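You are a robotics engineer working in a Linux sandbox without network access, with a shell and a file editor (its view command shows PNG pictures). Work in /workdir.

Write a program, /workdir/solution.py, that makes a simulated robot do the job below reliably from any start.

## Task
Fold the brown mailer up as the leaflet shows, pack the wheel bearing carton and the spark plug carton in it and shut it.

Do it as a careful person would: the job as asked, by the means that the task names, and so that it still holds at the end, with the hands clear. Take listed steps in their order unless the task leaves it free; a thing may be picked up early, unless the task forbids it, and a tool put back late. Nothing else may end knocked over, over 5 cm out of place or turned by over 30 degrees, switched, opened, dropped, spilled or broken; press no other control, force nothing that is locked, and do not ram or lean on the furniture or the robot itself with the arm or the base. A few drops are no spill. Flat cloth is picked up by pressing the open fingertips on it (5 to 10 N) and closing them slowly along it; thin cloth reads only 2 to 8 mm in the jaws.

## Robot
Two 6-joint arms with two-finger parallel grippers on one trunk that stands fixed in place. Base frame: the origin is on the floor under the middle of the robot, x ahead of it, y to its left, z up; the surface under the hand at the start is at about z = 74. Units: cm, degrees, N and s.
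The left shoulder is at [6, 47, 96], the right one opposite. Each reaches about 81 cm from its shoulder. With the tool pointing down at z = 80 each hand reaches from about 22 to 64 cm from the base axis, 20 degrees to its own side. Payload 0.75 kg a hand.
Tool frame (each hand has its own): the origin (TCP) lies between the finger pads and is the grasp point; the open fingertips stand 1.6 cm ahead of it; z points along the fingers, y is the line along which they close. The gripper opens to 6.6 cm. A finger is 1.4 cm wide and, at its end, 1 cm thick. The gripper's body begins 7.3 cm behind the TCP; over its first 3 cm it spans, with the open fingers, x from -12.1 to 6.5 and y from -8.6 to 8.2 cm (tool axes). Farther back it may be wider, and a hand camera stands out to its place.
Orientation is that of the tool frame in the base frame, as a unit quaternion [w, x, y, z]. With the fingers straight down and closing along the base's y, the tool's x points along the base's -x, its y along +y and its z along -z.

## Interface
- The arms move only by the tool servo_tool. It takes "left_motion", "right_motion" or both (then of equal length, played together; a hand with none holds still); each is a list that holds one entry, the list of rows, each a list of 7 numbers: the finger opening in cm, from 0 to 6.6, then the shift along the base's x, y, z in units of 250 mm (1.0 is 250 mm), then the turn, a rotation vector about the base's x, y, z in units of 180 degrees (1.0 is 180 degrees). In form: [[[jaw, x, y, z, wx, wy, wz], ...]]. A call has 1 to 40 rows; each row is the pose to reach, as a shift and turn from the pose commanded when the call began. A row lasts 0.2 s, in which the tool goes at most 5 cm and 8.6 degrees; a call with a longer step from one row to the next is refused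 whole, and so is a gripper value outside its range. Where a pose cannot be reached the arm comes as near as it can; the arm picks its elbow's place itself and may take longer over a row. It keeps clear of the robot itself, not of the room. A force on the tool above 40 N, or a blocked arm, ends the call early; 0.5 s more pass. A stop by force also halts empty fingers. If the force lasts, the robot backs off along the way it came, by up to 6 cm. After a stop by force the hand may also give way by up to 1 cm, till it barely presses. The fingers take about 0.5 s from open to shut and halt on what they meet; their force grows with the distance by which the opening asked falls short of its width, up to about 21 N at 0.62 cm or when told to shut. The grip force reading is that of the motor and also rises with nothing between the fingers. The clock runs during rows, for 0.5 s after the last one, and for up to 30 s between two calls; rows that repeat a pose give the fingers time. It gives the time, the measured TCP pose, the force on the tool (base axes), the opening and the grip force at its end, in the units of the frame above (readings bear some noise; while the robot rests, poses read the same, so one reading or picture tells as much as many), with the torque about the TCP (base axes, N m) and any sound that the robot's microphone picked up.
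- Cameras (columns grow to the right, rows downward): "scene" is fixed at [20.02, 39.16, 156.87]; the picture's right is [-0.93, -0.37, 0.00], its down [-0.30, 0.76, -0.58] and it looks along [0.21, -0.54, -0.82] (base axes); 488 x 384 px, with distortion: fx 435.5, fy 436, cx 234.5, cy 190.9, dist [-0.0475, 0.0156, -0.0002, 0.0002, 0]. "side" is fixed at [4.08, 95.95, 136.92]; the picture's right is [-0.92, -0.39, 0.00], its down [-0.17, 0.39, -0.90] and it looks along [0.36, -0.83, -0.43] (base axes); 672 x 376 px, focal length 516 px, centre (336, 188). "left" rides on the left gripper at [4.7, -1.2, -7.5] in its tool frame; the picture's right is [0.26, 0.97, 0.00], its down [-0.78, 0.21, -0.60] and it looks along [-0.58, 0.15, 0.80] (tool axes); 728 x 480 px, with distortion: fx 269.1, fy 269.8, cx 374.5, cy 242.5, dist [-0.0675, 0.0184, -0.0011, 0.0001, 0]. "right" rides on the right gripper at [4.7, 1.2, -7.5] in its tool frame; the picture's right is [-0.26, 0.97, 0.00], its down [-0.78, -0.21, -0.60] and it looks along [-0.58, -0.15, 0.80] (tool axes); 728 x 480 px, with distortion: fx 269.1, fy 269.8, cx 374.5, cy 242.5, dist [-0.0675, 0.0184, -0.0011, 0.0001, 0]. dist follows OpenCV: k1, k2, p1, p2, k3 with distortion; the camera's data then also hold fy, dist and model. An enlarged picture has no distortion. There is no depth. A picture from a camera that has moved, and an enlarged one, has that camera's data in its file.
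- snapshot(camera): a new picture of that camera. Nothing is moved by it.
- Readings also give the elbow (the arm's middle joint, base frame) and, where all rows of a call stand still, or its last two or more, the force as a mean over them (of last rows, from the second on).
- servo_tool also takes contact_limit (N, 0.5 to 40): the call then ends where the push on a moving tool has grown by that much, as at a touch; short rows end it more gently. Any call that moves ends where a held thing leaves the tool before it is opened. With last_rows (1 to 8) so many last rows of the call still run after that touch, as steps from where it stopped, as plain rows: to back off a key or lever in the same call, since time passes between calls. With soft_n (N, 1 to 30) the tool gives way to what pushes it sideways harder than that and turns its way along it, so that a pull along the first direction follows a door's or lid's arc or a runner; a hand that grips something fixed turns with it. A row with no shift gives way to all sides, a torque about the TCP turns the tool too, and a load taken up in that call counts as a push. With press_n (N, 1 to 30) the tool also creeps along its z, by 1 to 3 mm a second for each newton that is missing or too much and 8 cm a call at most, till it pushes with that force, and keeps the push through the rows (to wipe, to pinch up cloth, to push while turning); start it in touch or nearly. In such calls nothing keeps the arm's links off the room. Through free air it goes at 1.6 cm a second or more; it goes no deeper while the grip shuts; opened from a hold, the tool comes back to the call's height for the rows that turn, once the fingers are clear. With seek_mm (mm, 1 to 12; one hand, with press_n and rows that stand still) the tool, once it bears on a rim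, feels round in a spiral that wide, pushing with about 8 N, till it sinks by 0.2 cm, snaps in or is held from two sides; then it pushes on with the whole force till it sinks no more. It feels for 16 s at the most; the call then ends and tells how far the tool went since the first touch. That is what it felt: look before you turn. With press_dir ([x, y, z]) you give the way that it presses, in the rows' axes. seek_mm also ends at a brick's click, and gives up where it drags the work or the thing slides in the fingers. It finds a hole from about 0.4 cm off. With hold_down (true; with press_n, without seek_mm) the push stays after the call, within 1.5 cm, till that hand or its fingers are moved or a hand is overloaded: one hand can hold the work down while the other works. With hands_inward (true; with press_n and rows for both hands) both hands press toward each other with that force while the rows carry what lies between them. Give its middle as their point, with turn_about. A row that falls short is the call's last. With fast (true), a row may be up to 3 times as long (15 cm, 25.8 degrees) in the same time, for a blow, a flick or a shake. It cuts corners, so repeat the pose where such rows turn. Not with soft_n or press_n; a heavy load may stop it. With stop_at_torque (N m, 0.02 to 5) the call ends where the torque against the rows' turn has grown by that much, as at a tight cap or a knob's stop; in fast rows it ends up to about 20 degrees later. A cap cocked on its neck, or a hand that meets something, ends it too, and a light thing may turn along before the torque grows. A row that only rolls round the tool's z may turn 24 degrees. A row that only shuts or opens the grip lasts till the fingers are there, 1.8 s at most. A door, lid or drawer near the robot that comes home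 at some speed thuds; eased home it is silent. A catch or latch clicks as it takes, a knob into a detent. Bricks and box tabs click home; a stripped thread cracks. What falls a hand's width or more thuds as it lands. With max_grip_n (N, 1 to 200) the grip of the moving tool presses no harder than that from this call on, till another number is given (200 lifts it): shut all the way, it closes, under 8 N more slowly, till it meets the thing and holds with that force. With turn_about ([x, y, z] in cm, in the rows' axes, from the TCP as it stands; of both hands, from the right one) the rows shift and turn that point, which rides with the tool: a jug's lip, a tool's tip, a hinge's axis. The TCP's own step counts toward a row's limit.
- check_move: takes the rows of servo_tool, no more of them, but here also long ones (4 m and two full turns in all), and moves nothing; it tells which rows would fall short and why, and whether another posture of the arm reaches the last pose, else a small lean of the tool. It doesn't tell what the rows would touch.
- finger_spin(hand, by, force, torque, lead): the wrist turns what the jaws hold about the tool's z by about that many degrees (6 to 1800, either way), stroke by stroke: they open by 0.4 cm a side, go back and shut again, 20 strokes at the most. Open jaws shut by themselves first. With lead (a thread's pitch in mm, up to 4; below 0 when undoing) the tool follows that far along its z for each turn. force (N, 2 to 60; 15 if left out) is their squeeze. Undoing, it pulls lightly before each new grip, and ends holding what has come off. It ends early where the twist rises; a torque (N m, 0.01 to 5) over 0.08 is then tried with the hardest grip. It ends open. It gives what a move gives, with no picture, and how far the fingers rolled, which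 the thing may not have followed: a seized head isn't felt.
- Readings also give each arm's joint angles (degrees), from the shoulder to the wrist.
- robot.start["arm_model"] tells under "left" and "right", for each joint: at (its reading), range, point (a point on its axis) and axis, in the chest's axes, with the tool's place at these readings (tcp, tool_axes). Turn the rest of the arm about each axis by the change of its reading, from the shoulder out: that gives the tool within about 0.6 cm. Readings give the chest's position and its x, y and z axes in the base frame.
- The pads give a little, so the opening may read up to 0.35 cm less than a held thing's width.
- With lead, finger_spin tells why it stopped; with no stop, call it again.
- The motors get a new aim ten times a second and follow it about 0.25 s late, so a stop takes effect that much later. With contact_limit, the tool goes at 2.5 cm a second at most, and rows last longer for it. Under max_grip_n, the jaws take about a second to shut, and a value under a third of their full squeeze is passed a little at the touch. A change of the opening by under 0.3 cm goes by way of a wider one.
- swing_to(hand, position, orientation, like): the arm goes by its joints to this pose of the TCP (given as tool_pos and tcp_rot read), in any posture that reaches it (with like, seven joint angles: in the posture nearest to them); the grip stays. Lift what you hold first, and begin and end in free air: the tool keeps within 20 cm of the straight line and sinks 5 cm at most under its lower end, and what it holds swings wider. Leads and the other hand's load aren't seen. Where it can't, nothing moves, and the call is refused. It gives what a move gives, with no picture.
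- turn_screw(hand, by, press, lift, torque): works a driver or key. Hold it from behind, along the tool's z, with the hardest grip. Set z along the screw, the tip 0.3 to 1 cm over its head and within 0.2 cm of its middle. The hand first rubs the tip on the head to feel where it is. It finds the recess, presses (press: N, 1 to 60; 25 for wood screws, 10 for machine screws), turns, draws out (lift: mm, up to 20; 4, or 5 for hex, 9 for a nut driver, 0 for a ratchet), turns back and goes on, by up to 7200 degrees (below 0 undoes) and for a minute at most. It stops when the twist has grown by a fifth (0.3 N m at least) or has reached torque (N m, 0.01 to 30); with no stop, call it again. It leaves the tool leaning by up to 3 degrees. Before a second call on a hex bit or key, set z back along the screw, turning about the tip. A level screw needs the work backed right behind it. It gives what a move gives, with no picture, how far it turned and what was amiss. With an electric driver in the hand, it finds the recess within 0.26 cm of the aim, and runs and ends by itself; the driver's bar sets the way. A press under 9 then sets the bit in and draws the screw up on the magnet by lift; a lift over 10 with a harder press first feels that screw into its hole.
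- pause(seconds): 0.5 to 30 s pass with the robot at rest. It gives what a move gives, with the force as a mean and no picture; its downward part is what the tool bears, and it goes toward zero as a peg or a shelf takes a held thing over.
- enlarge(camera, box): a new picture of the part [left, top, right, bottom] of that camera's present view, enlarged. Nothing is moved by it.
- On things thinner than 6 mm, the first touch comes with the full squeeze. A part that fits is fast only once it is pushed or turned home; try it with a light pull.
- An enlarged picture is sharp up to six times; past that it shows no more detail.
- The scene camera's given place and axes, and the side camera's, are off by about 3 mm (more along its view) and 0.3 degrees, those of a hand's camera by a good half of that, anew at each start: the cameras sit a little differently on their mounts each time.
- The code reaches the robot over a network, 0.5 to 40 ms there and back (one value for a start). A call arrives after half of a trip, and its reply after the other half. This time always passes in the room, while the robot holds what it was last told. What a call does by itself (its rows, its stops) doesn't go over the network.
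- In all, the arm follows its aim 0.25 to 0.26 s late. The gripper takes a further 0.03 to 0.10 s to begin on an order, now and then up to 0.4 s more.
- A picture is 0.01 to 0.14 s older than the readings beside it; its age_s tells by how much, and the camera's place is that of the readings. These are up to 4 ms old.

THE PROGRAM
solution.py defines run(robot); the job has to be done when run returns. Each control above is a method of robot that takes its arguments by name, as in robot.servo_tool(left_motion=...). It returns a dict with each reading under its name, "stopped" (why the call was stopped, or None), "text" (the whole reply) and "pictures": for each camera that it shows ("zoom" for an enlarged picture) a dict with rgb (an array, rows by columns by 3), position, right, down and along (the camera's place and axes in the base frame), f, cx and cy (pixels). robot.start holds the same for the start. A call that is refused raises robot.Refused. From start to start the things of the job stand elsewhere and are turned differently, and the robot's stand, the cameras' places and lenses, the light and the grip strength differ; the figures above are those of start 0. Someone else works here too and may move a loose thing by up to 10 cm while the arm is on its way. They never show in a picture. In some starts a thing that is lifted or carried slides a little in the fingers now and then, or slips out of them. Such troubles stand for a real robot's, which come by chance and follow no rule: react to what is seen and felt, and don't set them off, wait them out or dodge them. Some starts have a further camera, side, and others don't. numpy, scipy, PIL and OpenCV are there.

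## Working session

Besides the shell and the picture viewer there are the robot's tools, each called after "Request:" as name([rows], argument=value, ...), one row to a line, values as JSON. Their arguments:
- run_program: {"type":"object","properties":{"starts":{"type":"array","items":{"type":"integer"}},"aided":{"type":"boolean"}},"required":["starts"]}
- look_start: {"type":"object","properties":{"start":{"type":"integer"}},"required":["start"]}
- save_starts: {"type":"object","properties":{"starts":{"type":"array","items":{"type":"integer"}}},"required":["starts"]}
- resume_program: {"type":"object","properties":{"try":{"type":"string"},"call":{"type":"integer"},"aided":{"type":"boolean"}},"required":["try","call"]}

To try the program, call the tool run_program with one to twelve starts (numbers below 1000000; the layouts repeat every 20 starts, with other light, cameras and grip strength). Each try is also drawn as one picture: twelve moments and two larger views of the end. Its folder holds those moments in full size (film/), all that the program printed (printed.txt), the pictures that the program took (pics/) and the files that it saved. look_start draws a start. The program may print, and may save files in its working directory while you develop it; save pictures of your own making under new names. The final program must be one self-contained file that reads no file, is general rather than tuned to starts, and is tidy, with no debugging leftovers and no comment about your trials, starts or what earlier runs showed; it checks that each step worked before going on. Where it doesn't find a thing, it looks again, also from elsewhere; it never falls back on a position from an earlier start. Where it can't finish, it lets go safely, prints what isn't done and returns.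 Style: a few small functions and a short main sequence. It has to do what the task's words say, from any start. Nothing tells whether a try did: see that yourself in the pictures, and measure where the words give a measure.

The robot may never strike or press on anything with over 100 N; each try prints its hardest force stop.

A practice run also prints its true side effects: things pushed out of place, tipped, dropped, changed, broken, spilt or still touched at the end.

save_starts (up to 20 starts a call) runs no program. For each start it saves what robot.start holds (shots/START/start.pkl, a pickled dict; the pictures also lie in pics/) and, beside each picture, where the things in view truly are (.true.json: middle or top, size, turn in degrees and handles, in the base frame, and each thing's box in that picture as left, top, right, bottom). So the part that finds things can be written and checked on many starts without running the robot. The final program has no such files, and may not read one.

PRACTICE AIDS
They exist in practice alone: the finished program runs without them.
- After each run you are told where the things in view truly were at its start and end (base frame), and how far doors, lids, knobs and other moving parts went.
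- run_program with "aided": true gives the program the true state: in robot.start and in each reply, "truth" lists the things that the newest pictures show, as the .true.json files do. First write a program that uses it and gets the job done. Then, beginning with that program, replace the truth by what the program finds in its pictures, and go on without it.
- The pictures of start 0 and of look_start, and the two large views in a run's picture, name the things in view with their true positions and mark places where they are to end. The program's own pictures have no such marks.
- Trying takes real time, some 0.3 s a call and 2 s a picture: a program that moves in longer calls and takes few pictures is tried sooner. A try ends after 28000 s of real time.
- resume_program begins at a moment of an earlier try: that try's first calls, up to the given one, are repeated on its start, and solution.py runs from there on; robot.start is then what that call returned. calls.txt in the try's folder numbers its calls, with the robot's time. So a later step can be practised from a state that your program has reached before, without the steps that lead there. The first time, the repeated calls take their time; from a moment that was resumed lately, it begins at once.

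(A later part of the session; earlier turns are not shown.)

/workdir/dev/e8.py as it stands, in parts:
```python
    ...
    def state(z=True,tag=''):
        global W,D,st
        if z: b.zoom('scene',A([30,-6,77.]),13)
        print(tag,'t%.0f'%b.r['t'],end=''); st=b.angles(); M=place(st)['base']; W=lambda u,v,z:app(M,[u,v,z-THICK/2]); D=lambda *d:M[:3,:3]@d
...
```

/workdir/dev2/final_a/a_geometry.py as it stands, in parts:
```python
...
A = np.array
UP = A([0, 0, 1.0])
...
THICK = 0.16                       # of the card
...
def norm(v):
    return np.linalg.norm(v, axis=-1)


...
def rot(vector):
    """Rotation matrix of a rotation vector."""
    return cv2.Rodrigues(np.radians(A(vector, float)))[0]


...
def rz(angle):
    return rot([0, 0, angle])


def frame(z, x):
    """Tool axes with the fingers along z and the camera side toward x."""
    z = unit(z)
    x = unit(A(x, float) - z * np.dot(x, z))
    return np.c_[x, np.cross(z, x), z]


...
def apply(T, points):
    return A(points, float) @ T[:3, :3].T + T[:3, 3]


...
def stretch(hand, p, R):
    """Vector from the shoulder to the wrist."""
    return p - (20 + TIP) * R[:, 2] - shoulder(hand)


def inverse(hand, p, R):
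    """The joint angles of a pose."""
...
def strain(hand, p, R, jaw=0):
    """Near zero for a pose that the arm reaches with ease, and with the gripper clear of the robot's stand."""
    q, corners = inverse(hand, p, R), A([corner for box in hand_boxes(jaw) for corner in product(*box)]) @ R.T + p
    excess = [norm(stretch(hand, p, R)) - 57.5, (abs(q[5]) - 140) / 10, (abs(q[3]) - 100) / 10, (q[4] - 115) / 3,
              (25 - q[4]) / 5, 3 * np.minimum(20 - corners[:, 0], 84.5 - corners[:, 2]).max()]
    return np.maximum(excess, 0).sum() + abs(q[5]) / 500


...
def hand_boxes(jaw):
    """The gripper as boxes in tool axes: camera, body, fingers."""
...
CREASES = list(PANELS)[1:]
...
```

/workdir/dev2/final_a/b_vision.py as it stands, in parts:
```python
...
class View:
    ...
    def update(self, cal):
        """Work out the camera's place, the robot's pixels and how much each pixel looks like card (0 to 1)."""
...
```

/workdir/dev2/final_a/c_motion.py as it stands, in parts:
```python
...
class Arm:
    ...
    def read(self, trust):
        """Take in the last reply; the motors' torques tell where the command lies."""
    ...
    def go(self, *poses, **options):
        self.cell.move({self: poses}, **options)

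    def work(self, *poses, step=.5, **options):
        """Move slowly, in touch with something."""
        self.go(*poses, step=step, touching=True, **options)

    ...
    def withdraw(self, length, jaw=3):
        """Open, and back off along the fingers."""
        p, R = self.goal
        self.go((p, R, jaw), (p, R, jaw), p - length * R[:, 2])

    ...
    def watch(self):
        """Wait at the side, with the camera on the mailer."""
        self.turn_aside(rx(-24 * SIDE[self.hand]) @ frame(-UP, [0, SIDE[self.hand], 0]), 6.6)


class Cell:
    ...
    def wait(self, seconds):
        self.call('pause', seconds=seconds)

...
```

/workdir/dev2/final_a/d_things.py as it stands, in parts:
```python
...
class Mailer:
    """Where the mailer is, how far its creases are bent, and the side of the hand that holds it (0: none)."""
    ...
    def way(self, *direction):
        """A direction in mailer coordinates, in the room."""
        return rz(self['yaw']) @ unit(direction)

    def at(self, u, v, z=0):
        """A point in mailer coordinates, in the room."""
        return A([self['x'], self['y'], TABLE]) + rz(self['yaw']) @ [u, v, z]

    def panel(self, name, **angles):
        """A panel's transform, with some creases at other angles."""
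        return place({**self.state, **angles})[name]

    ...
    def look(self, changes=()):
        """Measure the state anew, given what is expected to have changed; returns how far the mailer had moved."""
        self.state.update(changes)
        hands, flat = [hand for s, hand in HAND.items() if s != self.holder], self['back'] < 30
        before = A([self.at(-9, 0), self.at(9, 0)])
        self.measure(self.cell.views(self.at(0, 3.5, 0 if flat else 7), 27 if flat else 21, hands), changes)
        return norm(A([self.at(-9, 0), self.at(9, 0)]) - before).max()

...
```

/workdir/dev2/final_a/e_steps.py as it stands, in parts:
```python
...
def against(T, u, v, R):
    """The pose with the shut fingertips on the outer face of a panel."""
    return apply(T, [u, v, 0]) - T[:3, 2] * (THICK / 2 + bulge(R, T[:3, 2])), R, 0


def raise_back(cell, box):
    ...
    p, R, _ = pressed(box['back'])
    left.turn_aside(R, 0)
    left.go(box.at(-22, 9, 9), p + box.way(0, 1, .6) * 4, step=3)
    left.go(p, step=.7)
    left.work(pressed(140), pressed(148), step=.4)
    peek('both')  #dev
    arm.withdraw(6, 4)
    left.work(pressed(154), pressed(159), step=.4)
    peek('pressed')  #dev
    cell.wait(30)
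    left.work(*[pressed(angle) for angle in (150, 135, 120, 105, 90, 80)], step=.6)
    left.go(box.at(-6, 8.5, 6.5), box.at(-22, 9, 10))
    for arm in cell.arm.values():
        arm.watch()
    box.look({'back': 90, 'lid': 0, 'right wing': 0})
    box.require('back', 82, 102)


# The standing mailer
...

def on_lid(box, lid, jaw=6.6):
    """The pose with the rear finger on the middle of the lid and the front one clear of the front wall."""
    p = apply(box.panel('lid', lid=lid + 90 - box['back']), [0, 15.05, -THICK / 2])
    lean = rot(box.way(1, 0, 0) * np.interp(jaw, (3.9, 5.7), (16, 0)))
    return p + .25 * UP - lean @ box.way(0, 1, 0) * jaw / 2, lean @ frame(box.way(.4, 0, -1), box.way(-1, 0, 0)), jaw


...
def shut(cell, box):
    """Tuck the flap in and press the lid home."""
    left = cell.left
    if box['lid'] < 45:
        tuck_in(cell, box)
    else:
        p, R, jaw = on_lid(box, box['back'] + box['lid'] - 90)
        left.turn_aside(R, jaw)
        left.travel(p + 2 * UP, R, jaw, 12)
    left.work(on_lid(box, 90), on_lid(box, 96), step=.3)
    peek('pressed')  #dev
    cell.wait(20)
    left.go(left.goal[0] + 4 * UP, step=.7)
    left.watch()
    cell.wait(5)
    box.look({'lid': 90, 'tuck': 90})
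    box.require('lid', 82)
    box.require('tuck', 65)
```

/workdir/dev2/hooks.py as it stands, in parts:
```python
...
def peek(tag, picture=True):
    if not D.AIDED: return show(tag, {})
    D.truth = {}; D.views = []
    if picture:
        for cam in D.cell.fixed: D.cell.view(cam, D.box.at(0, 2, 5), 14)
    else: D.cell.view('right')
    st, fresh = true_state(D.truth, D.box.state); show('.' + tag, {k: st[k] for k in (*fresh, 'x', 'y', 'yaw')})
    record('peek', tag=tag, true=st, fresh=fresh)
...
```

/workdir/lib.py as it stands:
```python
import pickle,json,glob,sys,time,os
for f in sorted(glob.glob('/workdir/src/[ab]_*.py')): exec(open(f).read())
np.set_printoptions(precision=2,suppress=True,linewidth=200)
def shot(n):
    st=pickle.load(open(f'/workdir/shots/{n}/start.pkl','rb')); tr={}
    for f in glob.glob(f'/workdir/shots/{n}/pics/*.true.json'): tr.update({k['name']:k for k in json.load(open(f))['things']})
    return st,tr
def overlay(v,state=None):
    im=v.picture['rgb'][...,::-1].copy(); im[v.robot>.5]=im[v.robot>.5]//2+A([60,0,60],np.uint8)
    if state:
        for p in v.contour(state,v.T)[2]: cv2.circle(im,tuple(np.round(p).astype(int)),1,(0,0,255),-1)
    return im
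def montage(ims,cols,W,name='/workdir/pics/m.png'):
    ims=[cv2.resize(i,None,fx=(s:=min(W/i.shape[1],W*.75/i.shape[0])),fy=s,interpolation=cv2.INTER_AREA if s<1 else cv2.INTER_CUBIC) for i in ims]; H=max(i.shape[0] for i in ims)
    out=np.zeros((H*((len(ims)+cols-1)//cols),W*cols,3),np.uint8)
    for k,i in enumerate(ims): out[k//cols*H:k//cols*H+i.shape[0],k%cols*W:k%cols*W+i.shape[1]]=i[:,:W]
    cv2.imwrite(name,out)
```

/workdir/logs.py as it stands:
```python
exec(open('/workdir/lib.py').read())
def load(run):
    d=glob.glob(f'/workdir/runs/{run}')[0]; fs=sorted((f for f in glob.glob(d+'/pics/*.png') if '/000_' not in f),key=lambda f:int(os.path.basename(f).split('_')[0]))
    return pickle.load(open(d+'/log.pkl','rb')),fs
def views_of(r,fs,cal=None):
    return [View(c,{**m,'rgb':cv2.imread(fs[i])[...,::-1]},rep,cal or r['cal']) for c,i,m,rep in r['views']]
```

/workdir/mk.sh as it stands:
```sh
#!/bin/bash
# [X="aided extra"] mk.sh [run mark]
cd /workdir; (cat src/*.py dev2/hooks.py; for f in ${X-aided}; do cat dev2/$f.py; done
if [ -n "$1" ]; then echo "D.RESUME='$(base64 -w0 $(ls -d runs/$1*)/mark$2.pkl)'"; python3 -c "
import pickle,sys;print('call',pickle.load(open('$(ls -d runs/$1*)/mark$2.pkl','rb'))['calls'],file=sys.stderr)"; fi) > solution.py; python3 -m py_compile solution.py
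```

View /workdir/pics/m.png

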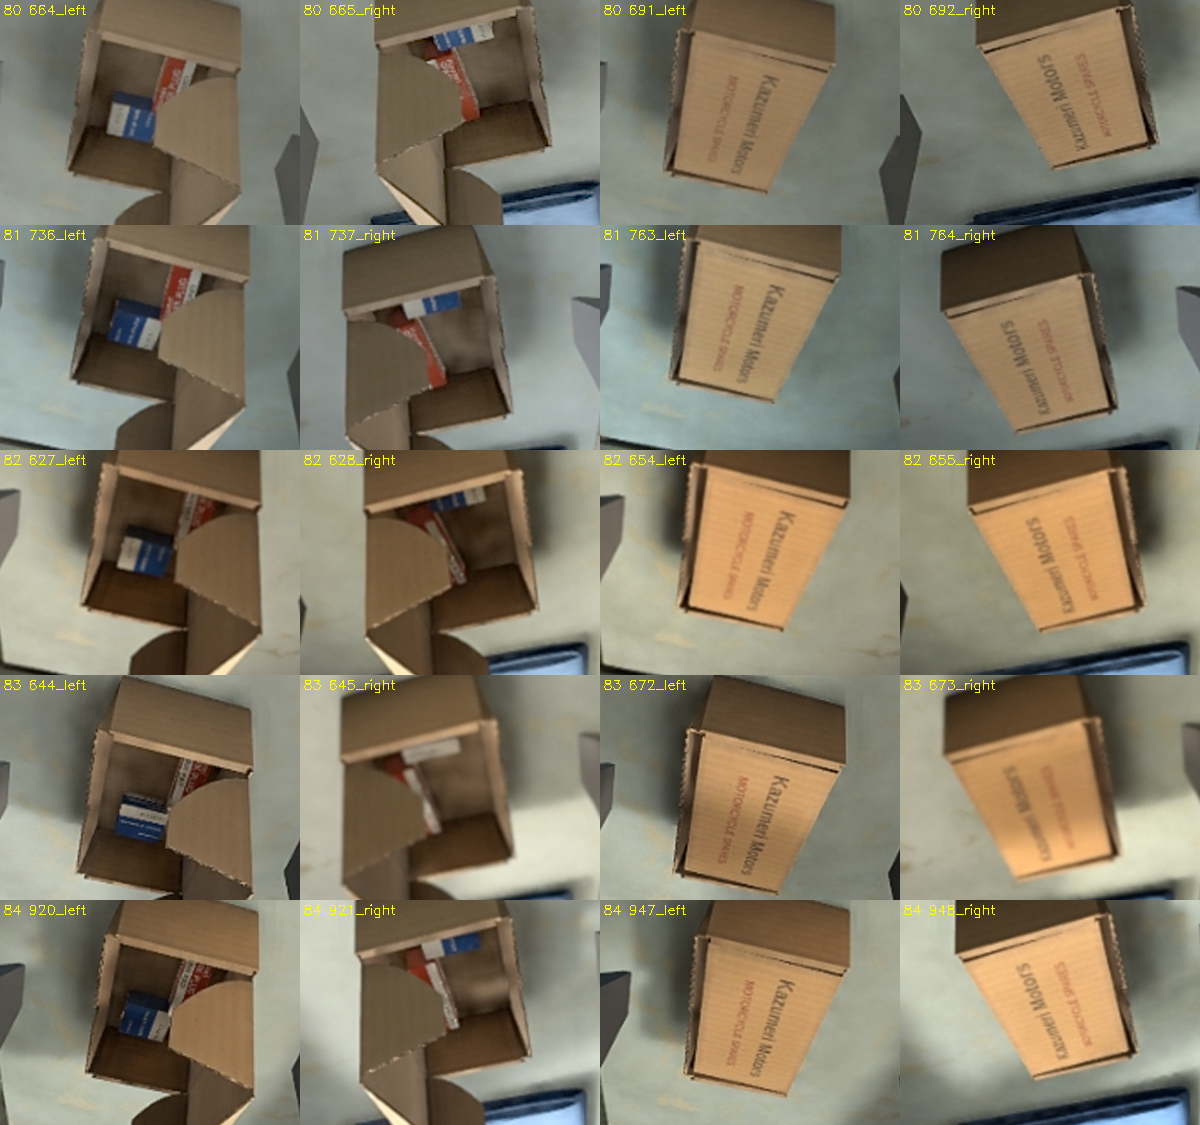

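View /workdir/pics/m2.png

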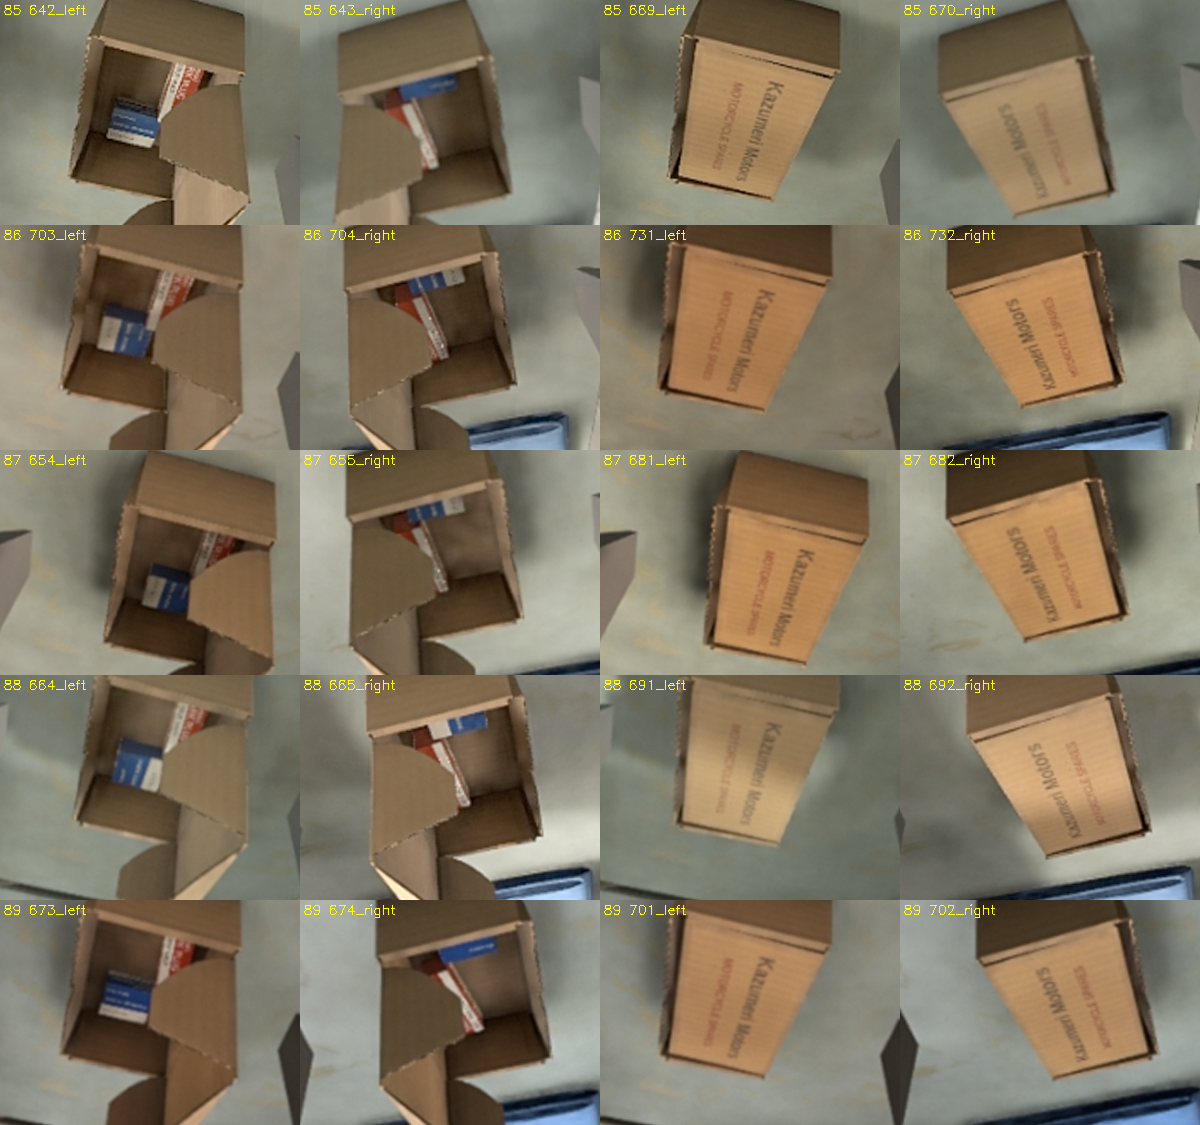

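```bash
cd /workdir; cat /tmp/a.py; cat dev2/hooks.py; cat dev2/aided.py; ls runs | tail -45 | tr '\n' ' '
```

```text
exec(open('/workdir/logs.py').read())
import sys
for d in sorted(glob.glob('/workdir/runs/'+sys.argv[1]+'*')):
    log=pickle.load(open(d+'/log.pkl','rb')); print('##',d[-2:]); steps={}
    for r in log:
        if 'true' in r and r['step'][:6] in('fold_e','raise_','roll_s') and r['step'][-2]!='[':
            side='left' if '[-1' in r['step'] else 'right'; t=r['true']
            s='%s%d/%d'%('.'+r['tag'][:3] if r['kind']=='peek' else '',t[side+' front ear'],t[side+' back ear'])+('' if 'ear' in r['step'] else ':%d,%d'%(t[side+' outer'],t[side+' top']))
            L=steps.setdefault(r['step'],[])
            if (not L or L[-1]!=s) and (r['kind']=='look' or r['tag']=='ear'): L.append(s)
    for k,v in steps.items(): print(' ',k,' '.join(v)[:330])


# ---- development hooks
import pickle, base64, time
from scipy.optimize import least_squares
np.set_printoptions(precision=2, suppress=True, linewidth=250)
TRUE_NAMES = {'front wall': 'front', 'back wall': 'back', 'lid': 'lid', 'tuck flap': 'tuck'}
MID = {'front': (0, -4.6), 'back': (0, 4.6), 'lid': (0, 10.5), 'tuck': (0, 19.46)}
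for s, k in HAND.items():
    TRUE_NAMES.update({f'{k} {a}': f'{k} {b}' for a, b in (('outer wall', 'outer'), ('wall top', 'top'), ('inner wall', 'inner'), ('front ear', 'front ear'), ('back ear', 'back ear'), ('lid wing', 'wing'))})
    MID.update({k + ' outer': (8.58 * s, 0), k + ' top': (14.47 * s, 0), k + ' inner': (14.96 * s, 0), k + ' front ear': (8.34 * s, -7.59), k + ' back ear': (8.34 * s, 7.6), k + ' wing': (7.77 * s, 14.88)})
def short(k): return ''.join(w[0].upper() if w in SIDE else w[:1] if len(k.split()) == 3 else w[:3] for w in k.split()) if ' ' in k else k
def true_state(tr, prior):
    st = dict(prior); piv = []; fresh = set()
    if 'brown mailer' in tr:
        m = tr['brown mailer']; st.update(x=m['centre'][0], y=m['centre'][1], yaw=prior['yaw'] + wrap(m['yaw'] - prior['yaw']))
    for n, t in tr.items():
        k = TRUE_NAMES.get(n[13:])
        if k: st[k] = t['now']; piv.append((k, t['pivot'])); fresh.add(k)
    def f(x):
        M = place({**st, 'x': x[0], 'y': x[1], 'yaw': x[2]})
        return np.r_[x[0] - st['x'], x[1] - st['y'], (x[2] - st['yaw']) * .1, np.ravel([apply(M[k], [*MID[k], 0])[:2] - p[:2] for k, p in piv])]
    x = least_squares(f, [st['x'], st['y'], st['yaw']], loss='cauchy', f_scale=.1).x
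    st.update(x=x[0], y=x[1], yaw=x[2]); return st, fresh
class D: cell = box = None; truth = {}; pics = 0; calls = 0; log = []; views = []; step = ''; shown = {}; offset = np.zeros(3); allt = {}; AIDED = True; RESUME = None; STOP = 99
def report(*a): print('  #', *[round(x, 2) if isinstance(x, float) else x for x in a])
_call = Cell.call
def call(self, control, **kw):
    D.cell = self; D.calls += 1
    r = _call(self, control, **kw); D.truth.update(t := {t['name']: t for t in r.get('truth', [])}); D.allt.update(t)
    if control in ('snapshot', 'enlarge'):
        pic = r['pictures']['zoom' if control == 'enlarge' else kw['camera']]
        D.views.append((kw['camera'], D.pics, {k: v for k, v in pic.items() if k != 'rgb'}, {k: v for k, v in r.items() if k not in ('text', 'pictures', 'truth')})); D.pics += 1
    else:
        odd = [l[:260] for l in r['text'].split('\n') if l.strip() and not l.startswith(('t:', 'left_', 'right_', 'chest', 'truth', 'stops so far')) and 'joints allow a turn' not in l]
        if odd: print('  TEXT t%.0f' % r['t'], odd)
    return r
Cell.call = call
def show(tag, st, more=''):
    ch = {k: v for k, v in st.items() if abs(v - D.shown.get(k, 0)) > (.3 if k in 'xy' else 1.9 if k == 'yaw' else 4)}; D.shown.update(ch); c = D.cell
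    arms = ' '.join('%s%.1f/%.0fN/j%.1f' % (a.hand[0], norm(a.goal[0] - a.pose()[0]), norm(c.reply[a.hand + '_force']), a.opening) for a in c.arm.values() if norm(a.goal[0] - a.aside) > .1)
    print(f"  {tag} t{c.reply['t']:.0f} [{arms}]", ' '.join(f'{short(k)}={v:.1f}' if k in 'xy' else f'{short(k)}={v:.0f}' for k, v in ch.items()), more)
def record(kind, **kw):
    D.log.append(dict(kind=kind, step=D.step, t=D.cell.reply['t'], views=D.views, cal=dict(D.cell.cal), holder=D.box.holder, cartons={k: v for k, v in D.allt.items() if k in CARTONS}, **kw)); D.views = []
def peek(tag, picture=True):
    if not D.AIDED: return show(tag, {})
    D.truth = {}; D.views = []
    if picture:
        for cam in D.cell.fixed: D.cell.view(cam, D.box.at(0, 2, 5), 14)
    else: D.cell.view('right')
    st, fresh = true_state(D.truth, D.box.state); show('.' + tag, {k: st[k] for k in (*fresh, 'x', 'y', 'yaw')})
    record('peek', tag=tag, true=st, fresh=fresh)
_measure = Mailer.measure
def logged_measure(self, views, changed):
    expected = dict(self.state); t0 = time.process_time()
    st, ag = measure(views, self.state, self.cell.cal, changed); t0 = time.process_time() - t0
    true, fresh, err = {}, (), ''
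    if D.AIDED:
        true, fresh = true_state(D.truth, st); e = {k: st[k] - true[k] for k in st}; e['x'] -= D.offset[0]; e['y'] -= D.offset[1]
        err = ' '.join(['e%.1f,%.1f,%.0f' % (e['x'], e['y'], e['yaw'])] * int(np.hypot(e['x'], e['y']) > .35 or abs(e['yaw']) > 2) + ['!%s=%.0f' % (short(k), true[k]) for k in fresh if abs(e[k]) > (7 if k[-3:] not in ('top', 'ner') else 20)])
    show('look a%.0f' % (ag * 100), st, err)
    D.views = D.views[-len(views):]; record('look', expected=expected, changed=list(changed), found=dict(st), true=true, fresh=fresh); D.truth = {}
    if ag < .55: raise Failed('the mailer is not seen well enough')
    self.state = st
_find_cartons = find_cartons
def find_cartons(views):
    cs_ = _find_cartons(views); o = []
    for name in CARTONS:
        c, t = cs_.get(name), D.allt.get(name)
        if c and t:
            e = c.middle[:2] - t['centre'][:2] - D.offset[:2]
            o += [name[:5], c.middle[:2].round(1), 'e%.1f,%d s%.2f' % (norm(e), round(wrap(c.yaw - t['yaw'], 90 if c.size[0] < 5 else 180)), c.score), '!' * int(norm(e) > 1), t.get('tilt') or '']
        else: o += [name[:5], c.middle[:2].round(1) if c else 'none', t and t['centre']]
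    print('  cartons', *o)
    keep = D.views[-len(views):]; D.views = keep; record('cartons', name='spark plug carton', found={k: tuple(c) for k, c in cs_.items()}, state=dict(D.box.state)); D.views = list(keep)
    return cs_
_calibrate = calibrate
def calibrate(views, state, cal):
    st, ag = _calibrate(views, state, cal); record('survey', state=dict(st))
    if D.AIDED:
        true = true_state(D.allt, st)[0]; D.offset = A([st[k] - true[k] for k in ('x', 'y', 'yaw')]); print('  survey error', D.offset)
    return st, ag
_views = Cell.views
def fresh_views(self, *a, **k):
    D.truth = {}; return _views(self, *a, **k)
Cell.views = fresh_views; Mailer.measure = logged_measure
def wrap_step(i, f):
    def g(cell, box, *a):
        D.cell, D.box, D.step = cell, box, f'{f.__name__}{list(a)}'
        if D.RESUME:
            d = pickle.loads(base64.b64decode(D.RESUME))
            if i < d['next']: return
            for s, arm in cell.arm.items(): arm.__dict__.update(d['arms'][s])
            cell.cal.update(d['cal']); cell.fixed = {k: {**v, 'rgb': np.zeros(v['rgb'], np.uint8)} for k, v in d['fixed'].items()}
            box.__dict__.update(d['box']); D.calls = d['calls']; D.offset = d['offset']; D.allt = d['allt']; D.RESUME = None
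        if i >= D.STOP: return
        D.allt.update({t['name']: t for t in cell.robot.start.get('truth', []) if t['name'] not in D.allt})
        print('=====', i, D.step, 'call', D.calls, 't%.0f' % cell.reply['t'])
        try: f(cell, box, *a)
        finally: pickle.dump(D.log, open('log.pkl', 'wb'))
        pickle.dump(dict(next=i + 1, calls=D.calls, offset=D.offset, allt=D.allt, cal=cell.cal, box={k: v for k, v in box.__dict__.items() if k != 'cell'},
                         arms={s: {k: v for k, v in a.__dict__.items() if k != 'cell'} for s, a in cell.arm.items()},
                         fixed={k: {**v, 'rgb': v['rgb'].shape} for k, v in cell.fixed.items()}), open(f'mark{i + 1}.pkl', 'wb'))
    g.__name__ = f.__name__
    return g
STEPS = [(wrap_step(i, f), *a) for i, (f, *a) in enumerate(STEPS)]
_run = run
def run(robot):
    try: _run(robot)
    except Exception:
        import traceback; print(traceback.format_exc())
    print(' \n' * 1200)

052_start31 052_start34 052_start37 052_start38 052_start39 053_start31 054_start41 054_start43 054_start44 054_start45 054_start47 054_start48 054_start49 054_start51 054_start52 054_start53 054_start55 054_start56 058_start60 058_start61 058_start62 058_start66 058_start70 058_start71 058_start73 058_start74 058_start75 058_start77 058_start78 058_start79 059_start73 060_start62 060_start73 060_start75 060_start79 061_start80 061_start81 061_start82 061_start83 061_start84 061_start85 061_start86 061_start87 061_start88 061_start89 
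```

```bash
cd /workdir; d=$(ls -d runs/058* | head -1); echo $d; ls $d; cut -c1-260 $d/printed.txt | tail -50
```

```text
runs/058_start60
calls.txt
film
film.png
log.pkl
mark1.pkl
mark10.pkl
mark11.pkl
mark12.pkl
mark13.pkl
mark14.pkl
mark15.pkl
mark16.pkl
mark17.pkl
mark18.pkl
mark19.pkl
mark2.pkl
mark20.pkl
mark3.pkl
mark4.pkl
mark5.pkl
mark6.pkl
mark7.pkl
mark8.pkl
mark9.pkl
pics
printed.txt
solution.py
 
 
 
 
 
 
 
 
 
 
 
 
 
 
 
 
 
 
 
 
 
 
 
 
 
 
 
 
 
 
 
 
 
 
 
 
 
 
 
 
 
 
 
 
 
 
 
 
 
```

```bash
cd /workdir; cat > /tmp/f.py <<'E'
exec(open('/workdir/logs.py').read())
import sys
for d in sorted(glob.glob('/workdir/runs/'+sys.argv[1]+'*'))[:int(sys.argv[2])]:
    log=pickle.load(open(d+'/log.pkl','rb')); print('##',d[-2:]); steps={}
    for r in log:
        if 'true' in r and 'front' in r.get('fresh',()) :
            t=r['true']; fr=r['fresh']
            s='%s%.0f'%('.'+r['tag'][:6]+':' if r['kind']=='peek' else '',t['front'])+('*' if r['holder'] else '')
            if r['step'][:4] in('shut',) or r['step'][:6] in ('fold_t','fold_w'): s+='(b%.0f l%.0f t%.0f)'%(t['back'],t['lid'],t['tuck'])
            L=steps.setdefault(r['step'],[])
            if (not L or L[-1]!=s): L.append(s)
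    for k,v in list(steps.items())[3:]: print(' ',k,' '.join(v)[:260])
E
python3 /tmp/f.py 058 3
```

```text
## 60
  fold_ear[1, -1] 72 87* .ear:87* 87*
  fold_ear[1, 1] .ear:86* 86*
  fold_ear[-1, -1] 85 87* .ear:87* 87*
  fold_ear[-1, 1] .ear:87* 86*
  raise_side[-1] 87*
  roll_side[-1] .pushed:88* .releas:86* 86* .before:86* .down 1:86* .down 2:86* 86*
  raise_side[1] 86 87*
  roll_side[1] .pushed:87* .releas:87* 87* .before:87* .down 1:87* 87*
  pack['wheel bearing carton'] 87 .placed:87
  pack['spark plug carton'] 87 .placed:87
  fold_tuck[-1] 87(b85 l1 t0) 85*(b85 l1 t1) 83*(b85 l1 t46)
  fold_wing[-1] .squeez:83*(b88 l1 t44) 83*(b88 l1 t44)
  fold_wing[1] 83(b88 l1 t44) 83*(b88 l1 t44) .squeez:83*(b88 l1 t43) 83*(b88 l-0 t43)
  shut[] 83(b89 l32 t88) .(46, 1:83(b89 l48 t106) .(66, 1:83(b89 l66 t116) .83:83(b89 l74 t97) .presse:83(b89 l93 t86)
## 61
  fold_ear[1, -1] 72 87* .ear:87* 87*
  fold_ear[1, 1] .ear:88* 87*
  fold_ear[-1, -1] 85 87* .ear:87* 86*
  fold_ear[-1, 1] .ear:87* 86*
  raise_side[-1] 86*
  roll_side[-1] .pushed:87* .releas:86* 86* .before:86* .down 1:86* .down 2:86* .top pr:86* 86* 86 87* .pushed:88* .releas:86* 86* .before:86* .down 1:86* 86*
  raise_side[1] 86 87*
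  roll_side[1] .pushed:87* .releas:87* 87* .before:87* .down 1:86* 86*
  pack['wheel bearing carton'] 86 .placed:86
  pack['spark plug carton'] 86 .placed:86
  fold_tuck[-1] 86(b82 l-1 t0) 84*(b82 l-1 t1) 82*(b82 l1 t49)
  fold_wing[-1] .squeez:82*(b83 l4 t44) 82*(b83 l1 t49)
  fold_wing[1] 82(b83 l1 t44) 83*(b83 l1 t144) .squeez:83*(b88 l2 t43) 83*(b88 l2 t144)
  shut[] 83(b91 l29 t86) .(46, 1:83(b91 l42 t101) .(66, 1:83(b91 l60 t112) .83:82(b91 l65 t100) .presse:82(b91 l88 t91)
## 62
  fold_ear[1, -1] 73 87* .ear:87* 86*
  fold_ear[1, 1] .ear:86* 86*
  fold_ear[-1, -1] 85 87* .ear:87* 87*
  fold_ear[-1, 1] .ear:87* 87*
  raise_side[-1] 87*
  roll_side[-1] .pushed:87* .releas:87* 87* .before:87* .down 1:87* 87*
  raise_side[1] 87 87*
  roll_side[1] .pushed:87* .releas:87* 87* .before:87* .down 1:87* .down 2:86* 86*
  pack['wheel bearing carton'] 86 .placed:86
  pack['spark plug carton'] 86 .placed:86
  fold_tuck[-1] 86(b83 l-0 t0) 84*(b83 l-2 t-0) 83*(b83 l-0 t48)
  fold_wing[-1] .squeez:83*(b83 l0 t48) 83*(b83 l-1 t48)
  fold_wing[1] 83(b83 l-1 t47) 83*(b83 l-1 t133) .squeez:83*(b88 l1 t47) 83*(b88 l0 t47)
  shut[] 83(b91 l27 t89) .(46, 1:83(b91 l41 t108) .(66, 1:83(b91 l60 t118) .83:83(b91 l66 t101) .presse:83(b91 l91 t88)
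```

```bash
cd /workdir; for s in 81 84 86; do echo "== $s"; grep -n -i -E 'left the tool|thud|stopped' runs/061_start$s/calls.txt | cut -c1-260 | head -20; done; head -5 runs/061_start84/calls.txt | cut -c1-300
```

```text
== 81
== 84
== 86
1 1.8 s servo_tool
2 5.7 s servo_tool
3 7.2 s servo_tool
4 11.3 s servo_tool
5 11.3 s snapshot
```

View /workdir/runs/061_start84/film.png

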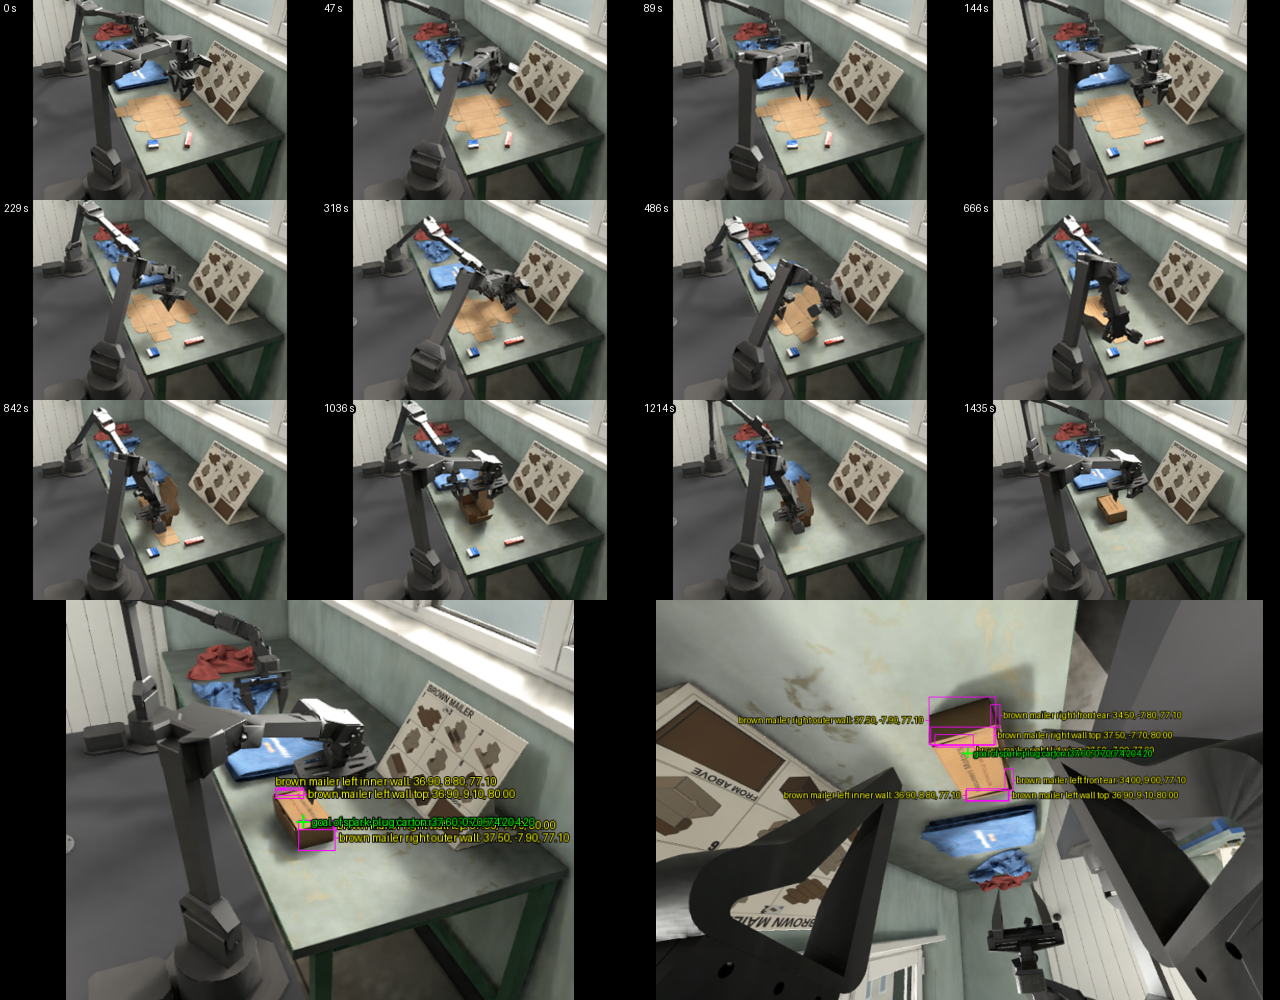

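```bash
cd /workdir; cat > /tmp/c.py <<'E'
import glob
for f in sorted(glob.glob('/workdir/src/*.py')): exec(open(f).read())
from scipy.spatial import cKDTree
np.set_printoptions(precision=2,suppress=True)
def cloud(p,R,jaw):
    return np.concatenate([A(list(product(*[np.linspace(a,b,int((b-a)/.8)+2) for a,b in box]))) for box in hand_boxes(jaw)])@R.T+p
res=[]
box=Mailer(None); 
for fv,fz,roll in product((.1,.25,.4),(-.5,-.67,-.85),range(-180,180,15)):
    worst=[]
    for x,y in((36,1),(38,0),(35,-2),(37,2.5)):
        box.state=dict.fromkeys(CREASES,90.); box.state.update(x=x,y=y,yaw=-88,front=83)
        L=cKDTree(cloud(*on_lid(box,96)))
        R=frame(box.way(-.7,fv,fz),box.way(0,1,0))@rz(roll)
        p,_,_=against(box.panel('front',front=90),4.5,-9.6,R); C=cloud(p,R,0)
        loc=(C-box.at(0,0))@rz(box['yaw']); far=norm(C-p)>1.6
        pen=np.max(np.minimum(np.minimum(loc[far,1]+4.7,8.7-loc[far,0]),6-loc[far,2]))
        worst.append((L.query(C)[0].min(),-max(strain('right',q,R) for q in (p,p+box.way(0,-1,0)*1.8)),C[:,2].min()-74,-pen))
    res.append((fv,fz,roll,*np.min(worst,0)))
for r in sorted([r for r in res if r[4]>-.3 and r[5]>2.5],key=lambda r:-r[3])[:25]: print(A(r))
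box.state.update(x=37,y=1)
R=frame(box.way(-.7, -.25, -.67), box.way(0, 1, 0)) @ rz(-35); p=against(box.panel('back'), .5, 8.8,R)[0]
print('present back support', cKDTree(cloud(*on_lid(box,83))).query(cloud(p,R,0))[0].min())
E
python3 /tmp/c.py
```

```text
present back support 2.900521185235041
```

```bash
cd /workdir; sed -i 's/r\[4\]>-.3 and r\[5\]>2.5\],key=lambda r:-r\[3\])\[:25\]/r[4]>-.4],key=lambda r:-r[3])[:30]/' /tmp/c.py; python3 /tmp/c.py
```

```text
present back support 2.900521185235041
```

```bash
cd /workdir; sed -i 's/if r\[4\]>-.4\],key=lambda r:-r\[3\])\[:30\]/if r[3]>2.5],key=lambda r:-r[4])[:30]/' /tmp/c.py; python3 /tmp/c.py; cat >> /tmp/c.py <<'E'
for fv,fz in ((.1,-.67),(.25,-.67),(.25,-1.),(.1,-1.2),(0,-1)):
    R=frame(box.way(-.7,fv,fz),box.way(0,1,0)); p=against(box.panel('front'),4.5,-9.6,R)[0]; print(fv,fz,inverse('right',p,R),norm(stretch('right',p,R)))
E
python3 /tmp/c.py | tail -5
```

```text
[  0.1   -0.67 150.     2.65  -2.2    4.19  -0.28]
[  0.1   -0.67 -75.     2.88  -2.32   3.57  -0.22]
[   0.1    -0.5  -180.      2.86   -3.24    3.5    -0.54]
[   0.1    -0.5  -165.      2.81   -3.27    3.4    -0.27]
[   0.1    -0.5  -150.      2.78   -3.28    3.45   -0.11]
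[  0.1   -0.5  165.     2.76  -3.33   3.38  -0.7 ]
[ 0.1  -0.5  15.    2.81 -3.42  3.4  -0.27]
[ 0.1  -0.5  30.    2.78 -3.45  3.45 -0.11]
[  0.1   -0.5  150.     3.31  -3.57   3.72  -0.52]
[  0.1   -0.67 -90.     2.78  -4.49   3.6   -0.56]
[   0.1    -0.5  -135.      3.33   -4.86    3.49   -0.08]
[   0.1    -0.67 -120.      3.24   -5.28    4.24   -0.2 ]
[   0.1    -0.5  -105.      3.53   -5.53    1.38   -0.61]
[  0.25  -0.67 165.     2.92  -5.82   4.18  -0.48]
[ 0.1  -0.5  45.    3.33 -6.    3.96 -0.08]
[  0.1   -0.5  -75.     3.25  -6.32   1.26  -0.32]
[  0.1   -0.5  -90.     3.39  -6.55   1.31  -0.54]
[   0.1    -0.5  -120.      3.48   -6.73    2.12   -0.34]
[  0.1   -0.5  -60.     3.17  -7.86   1.58  -0.31]
[ 0.25 -0.5  30.    3.   -8.25  3.09 -0.01]
[   0.25   -0.5  -150.      3.     -8.45    3.09   -0.01]
[ 0.25 -0.5  15.    3.16 -8.62  3.24 -0.03]
[   0.25   -0.5  -165.      3.16   -8.81    3.24   -0.03]
[  0.25  -0.67 -75.     3.1   -8.82   3.28   0.01]
[  0.1   -0.67 -30.     3.18  -8.86   4.19  -0.28]
[   0.25   -0.5  -180.      2.9    -8.87    3.11   -0.27]
[ 0.1  -0.5   0.    2.86 -8.91  3.5  -0.54]
[  0.25  -0.5  165.     3.23  -8.92   3.19  -0.42]
[  0.25  -0.5  150.     3.29  -9.31   3.74  -0.37]
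[ 0.1  -0.67 60.    2.9  -9.33  4.24 -0.2 ]
present back support 2.900521185235041
0.1 -0.67 [ 49.66  29.82 117.45 108.06  25.42 129.47] 36.412096934411814
0.25 -0.67 [ 54.01  28.71 121.42 139.94  21.3  102.11] 34.71139125506147
0.25 -1.0 [ 55.51  27.35 114.53  75.02  10.3  165.57] 37.63324138427662
0.1 -1.2 [  53.41   28.88  107.75   43.26   22.06 -164.98] 40.37591051429626
0 -1 [ 50.32  29.93 108.25  59.23  26.35 177.49] 40.176913976324485
```

```bash
cd /workdir; python3 - <<'E'
p='src/e_steps.py'; s=open(p).read()
a='''def on_lid(box, lid, jaw=6.6):
    """The pose with the rear finger on the middle of the lid and the front one clear of the front wall."""
    p = apply(box.panel('lid', lid=lid + 90 - box['back']), [0, 15.05, -THICK / 2])
    lean = rot(box.way(1, 0, 0) * np.interp(jaw, (3.9, 5.7), (16, 0)))
'''
b='''def on_lid(box, lid, jaw=6.6, tilt=0):
    """The pose with the rear finger on the middle of the lid; a tilt lowers the front one before the front wall."""
    p = apply(box.panel('lid', lid=lid + 90 - box['back']), [0, 15.05, -THICK / 2])
    lean = rot(box.way(1, 0, 0) * max(tilt, np.interp(jaw, (3.9, 5.7), (16, 0))))
'''
assert a in s; s=s.replace(a,b)
a='''    """Tuck the flap in and press the lid home."""'''
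b='''    """Tuck the flap in, press the lid home and push the front wall upright."""'''
assert a in s; s=s.replace(a,b)
a='''    peek('pressed')  #dev
    cell.wait(20)
    left.go(left.goal[0] + 4 * UP, step=.7)
    left.watch()
    cell.wait(5)
    box.look({'lid': 90, 'tuck': 90})
'''
b='''    peek('pressed')  #dev
    left.work(*[on_lid(box, 96, jaw, 20) for jaw in np.linspace(6.6, 4.5, 6)], step=.3)
    peek('squared')  #dev
    cell.wait(20)
    left.withdraw(5, 6)
    left.watch()
    peek('free')  #dev
    cell.wait(5)
    box.look({'front': 88, 'lid': 90, 'tuck': 90})
'''
assert a in s; s=s.replace(a,b); open(p,'w').write(s)
E
cat > /tmp/c2.py <<'E'
import glob
for f in sorted(glob.glob('/workdir/src/*.py')): exec(open(f).read())
np.set_printoptions(precision=1,suppress=True)
box=Mailer(None)
for x,y,yaw in((37,1,-88),(35,-2,-95),(39.5,2,-83),(35,2.5,-83),(35,2.5,-97)):
    box.state=dict.fromkeys(CREASES,90.); box.state.update(x=x,y=y,yaw=yaw,front=83)
    for a in ((73,3.9),(96,),(96,6.6,20),(96,4.5,20)):
        p,R,j=on_lid(box,*a); print(x,y,a,inverse('left',p,R),round(strain('left',p,R,j),1))
E
python3 /tmp/c2.py
```

```text
37 1 (73, 3.9) [ 58.3  31.8  95.   -4.9  26.6 -28.9] 0.1
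37 1 (96,) [ 54.2  35.5  89.2  19.4  38.6 -47.2] 0.1
37 1 (96, 6.6, 20) [ 61.5  33.3  99.1 -20.   20.2 -13.2] 1.0
37 1 (96, 4.5, 20) [ 60.3  33.5  97.9 -17.7  20.9 -16.6] 0.8
35 -2 (73, 3.9) [ 60.8  33.9  91.1  -0.3  28.2 -37.1] 0.1
35 -2 (96,) [ 57.   38.1  84.2  20.   42.  -51.1] 0.1
35 -2 (96, 6.6, 20) [ 63.7  34.9  95.9 -12.8  20.7 -24.3] 0.9
35 -2 (96, 4.5, 20) [ 62.6  35.2  94.4 -10.8  21.7 -27.2] 0.7
39.5 2 (73, 3.9) [ 56.1  32.9  92.9  -7.4  27.8 -24.2] 0.0
39.5 2 (96,) [ 51.9  36.4  87.5  17.9  38.6 -43.4] 0.1
39.5 2 (96, 6.6, 20) [ 59.3  34.5  96.8 -22.2  22.   -8.9] 0.6
39.5 2 (96, 4.5, 20) [ 58.2  34.6  95.6 -20.   22.7 -12.1] 0.5
35 2.5 (73, 3.9) [ 60.8  28.7 100.7 -13.2  24.9 -14.6] 0.0
35 2.5 (96,) [ 56.1  31.7  96.3  17.7  33.6 -40.1] 0.1
35 2.5 (96, 6.6, 20) [ 64.3  30.9 103.7 -31.   20.6   4.2] 0.9
35 2.5 (96, 4.5, 20) [ 63.   30.9 102.8 -28.6  20.9   0.7] 0.8
35 2.5 (73, 3.9) [ 57.3  28.  101.9   5.8  23.4 -47.6] 0.4
35 2.5 (96,) [ 53.5  32.4  95.   24.   38.9 -60.5] 0.1
35 2.5 (96, 6.6, 20) [ 60.3  29.3 106.9  -7.4  14.7 -33.9] 2.1
35 2.5 (96, 4.5, 20) [ 59.2  29.6 105.3  -4.9  15.9 -37.3] 1.9
```

```bash
cd /workdir; sed -i 's/on_lid(box, 96, jaw, 20) for jaw in np.linspace(6.6, 4.5, 6)/on_lid(box, 96, jaw, 18) for jaw in np.linspace(6.6, 4.4, 6)/' src/e_steps.py; ./mk.sh; timeout 250 python3 dev2/dry.py 4 2>&1 | tail -5
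```

```text
   !! shut:1497 l tuck 0.1@1/9
   !! withdraw:718<shut:1500 l tuck 0.2@1/5 l f:lid -0.5@1/5
   !! turn_aside:723<watch:729 l f:tuck 0.1@1/10 l f:lid 0.6@2/10
The mailer is packed and shut.
looks 53 t 991.3000000000006
```

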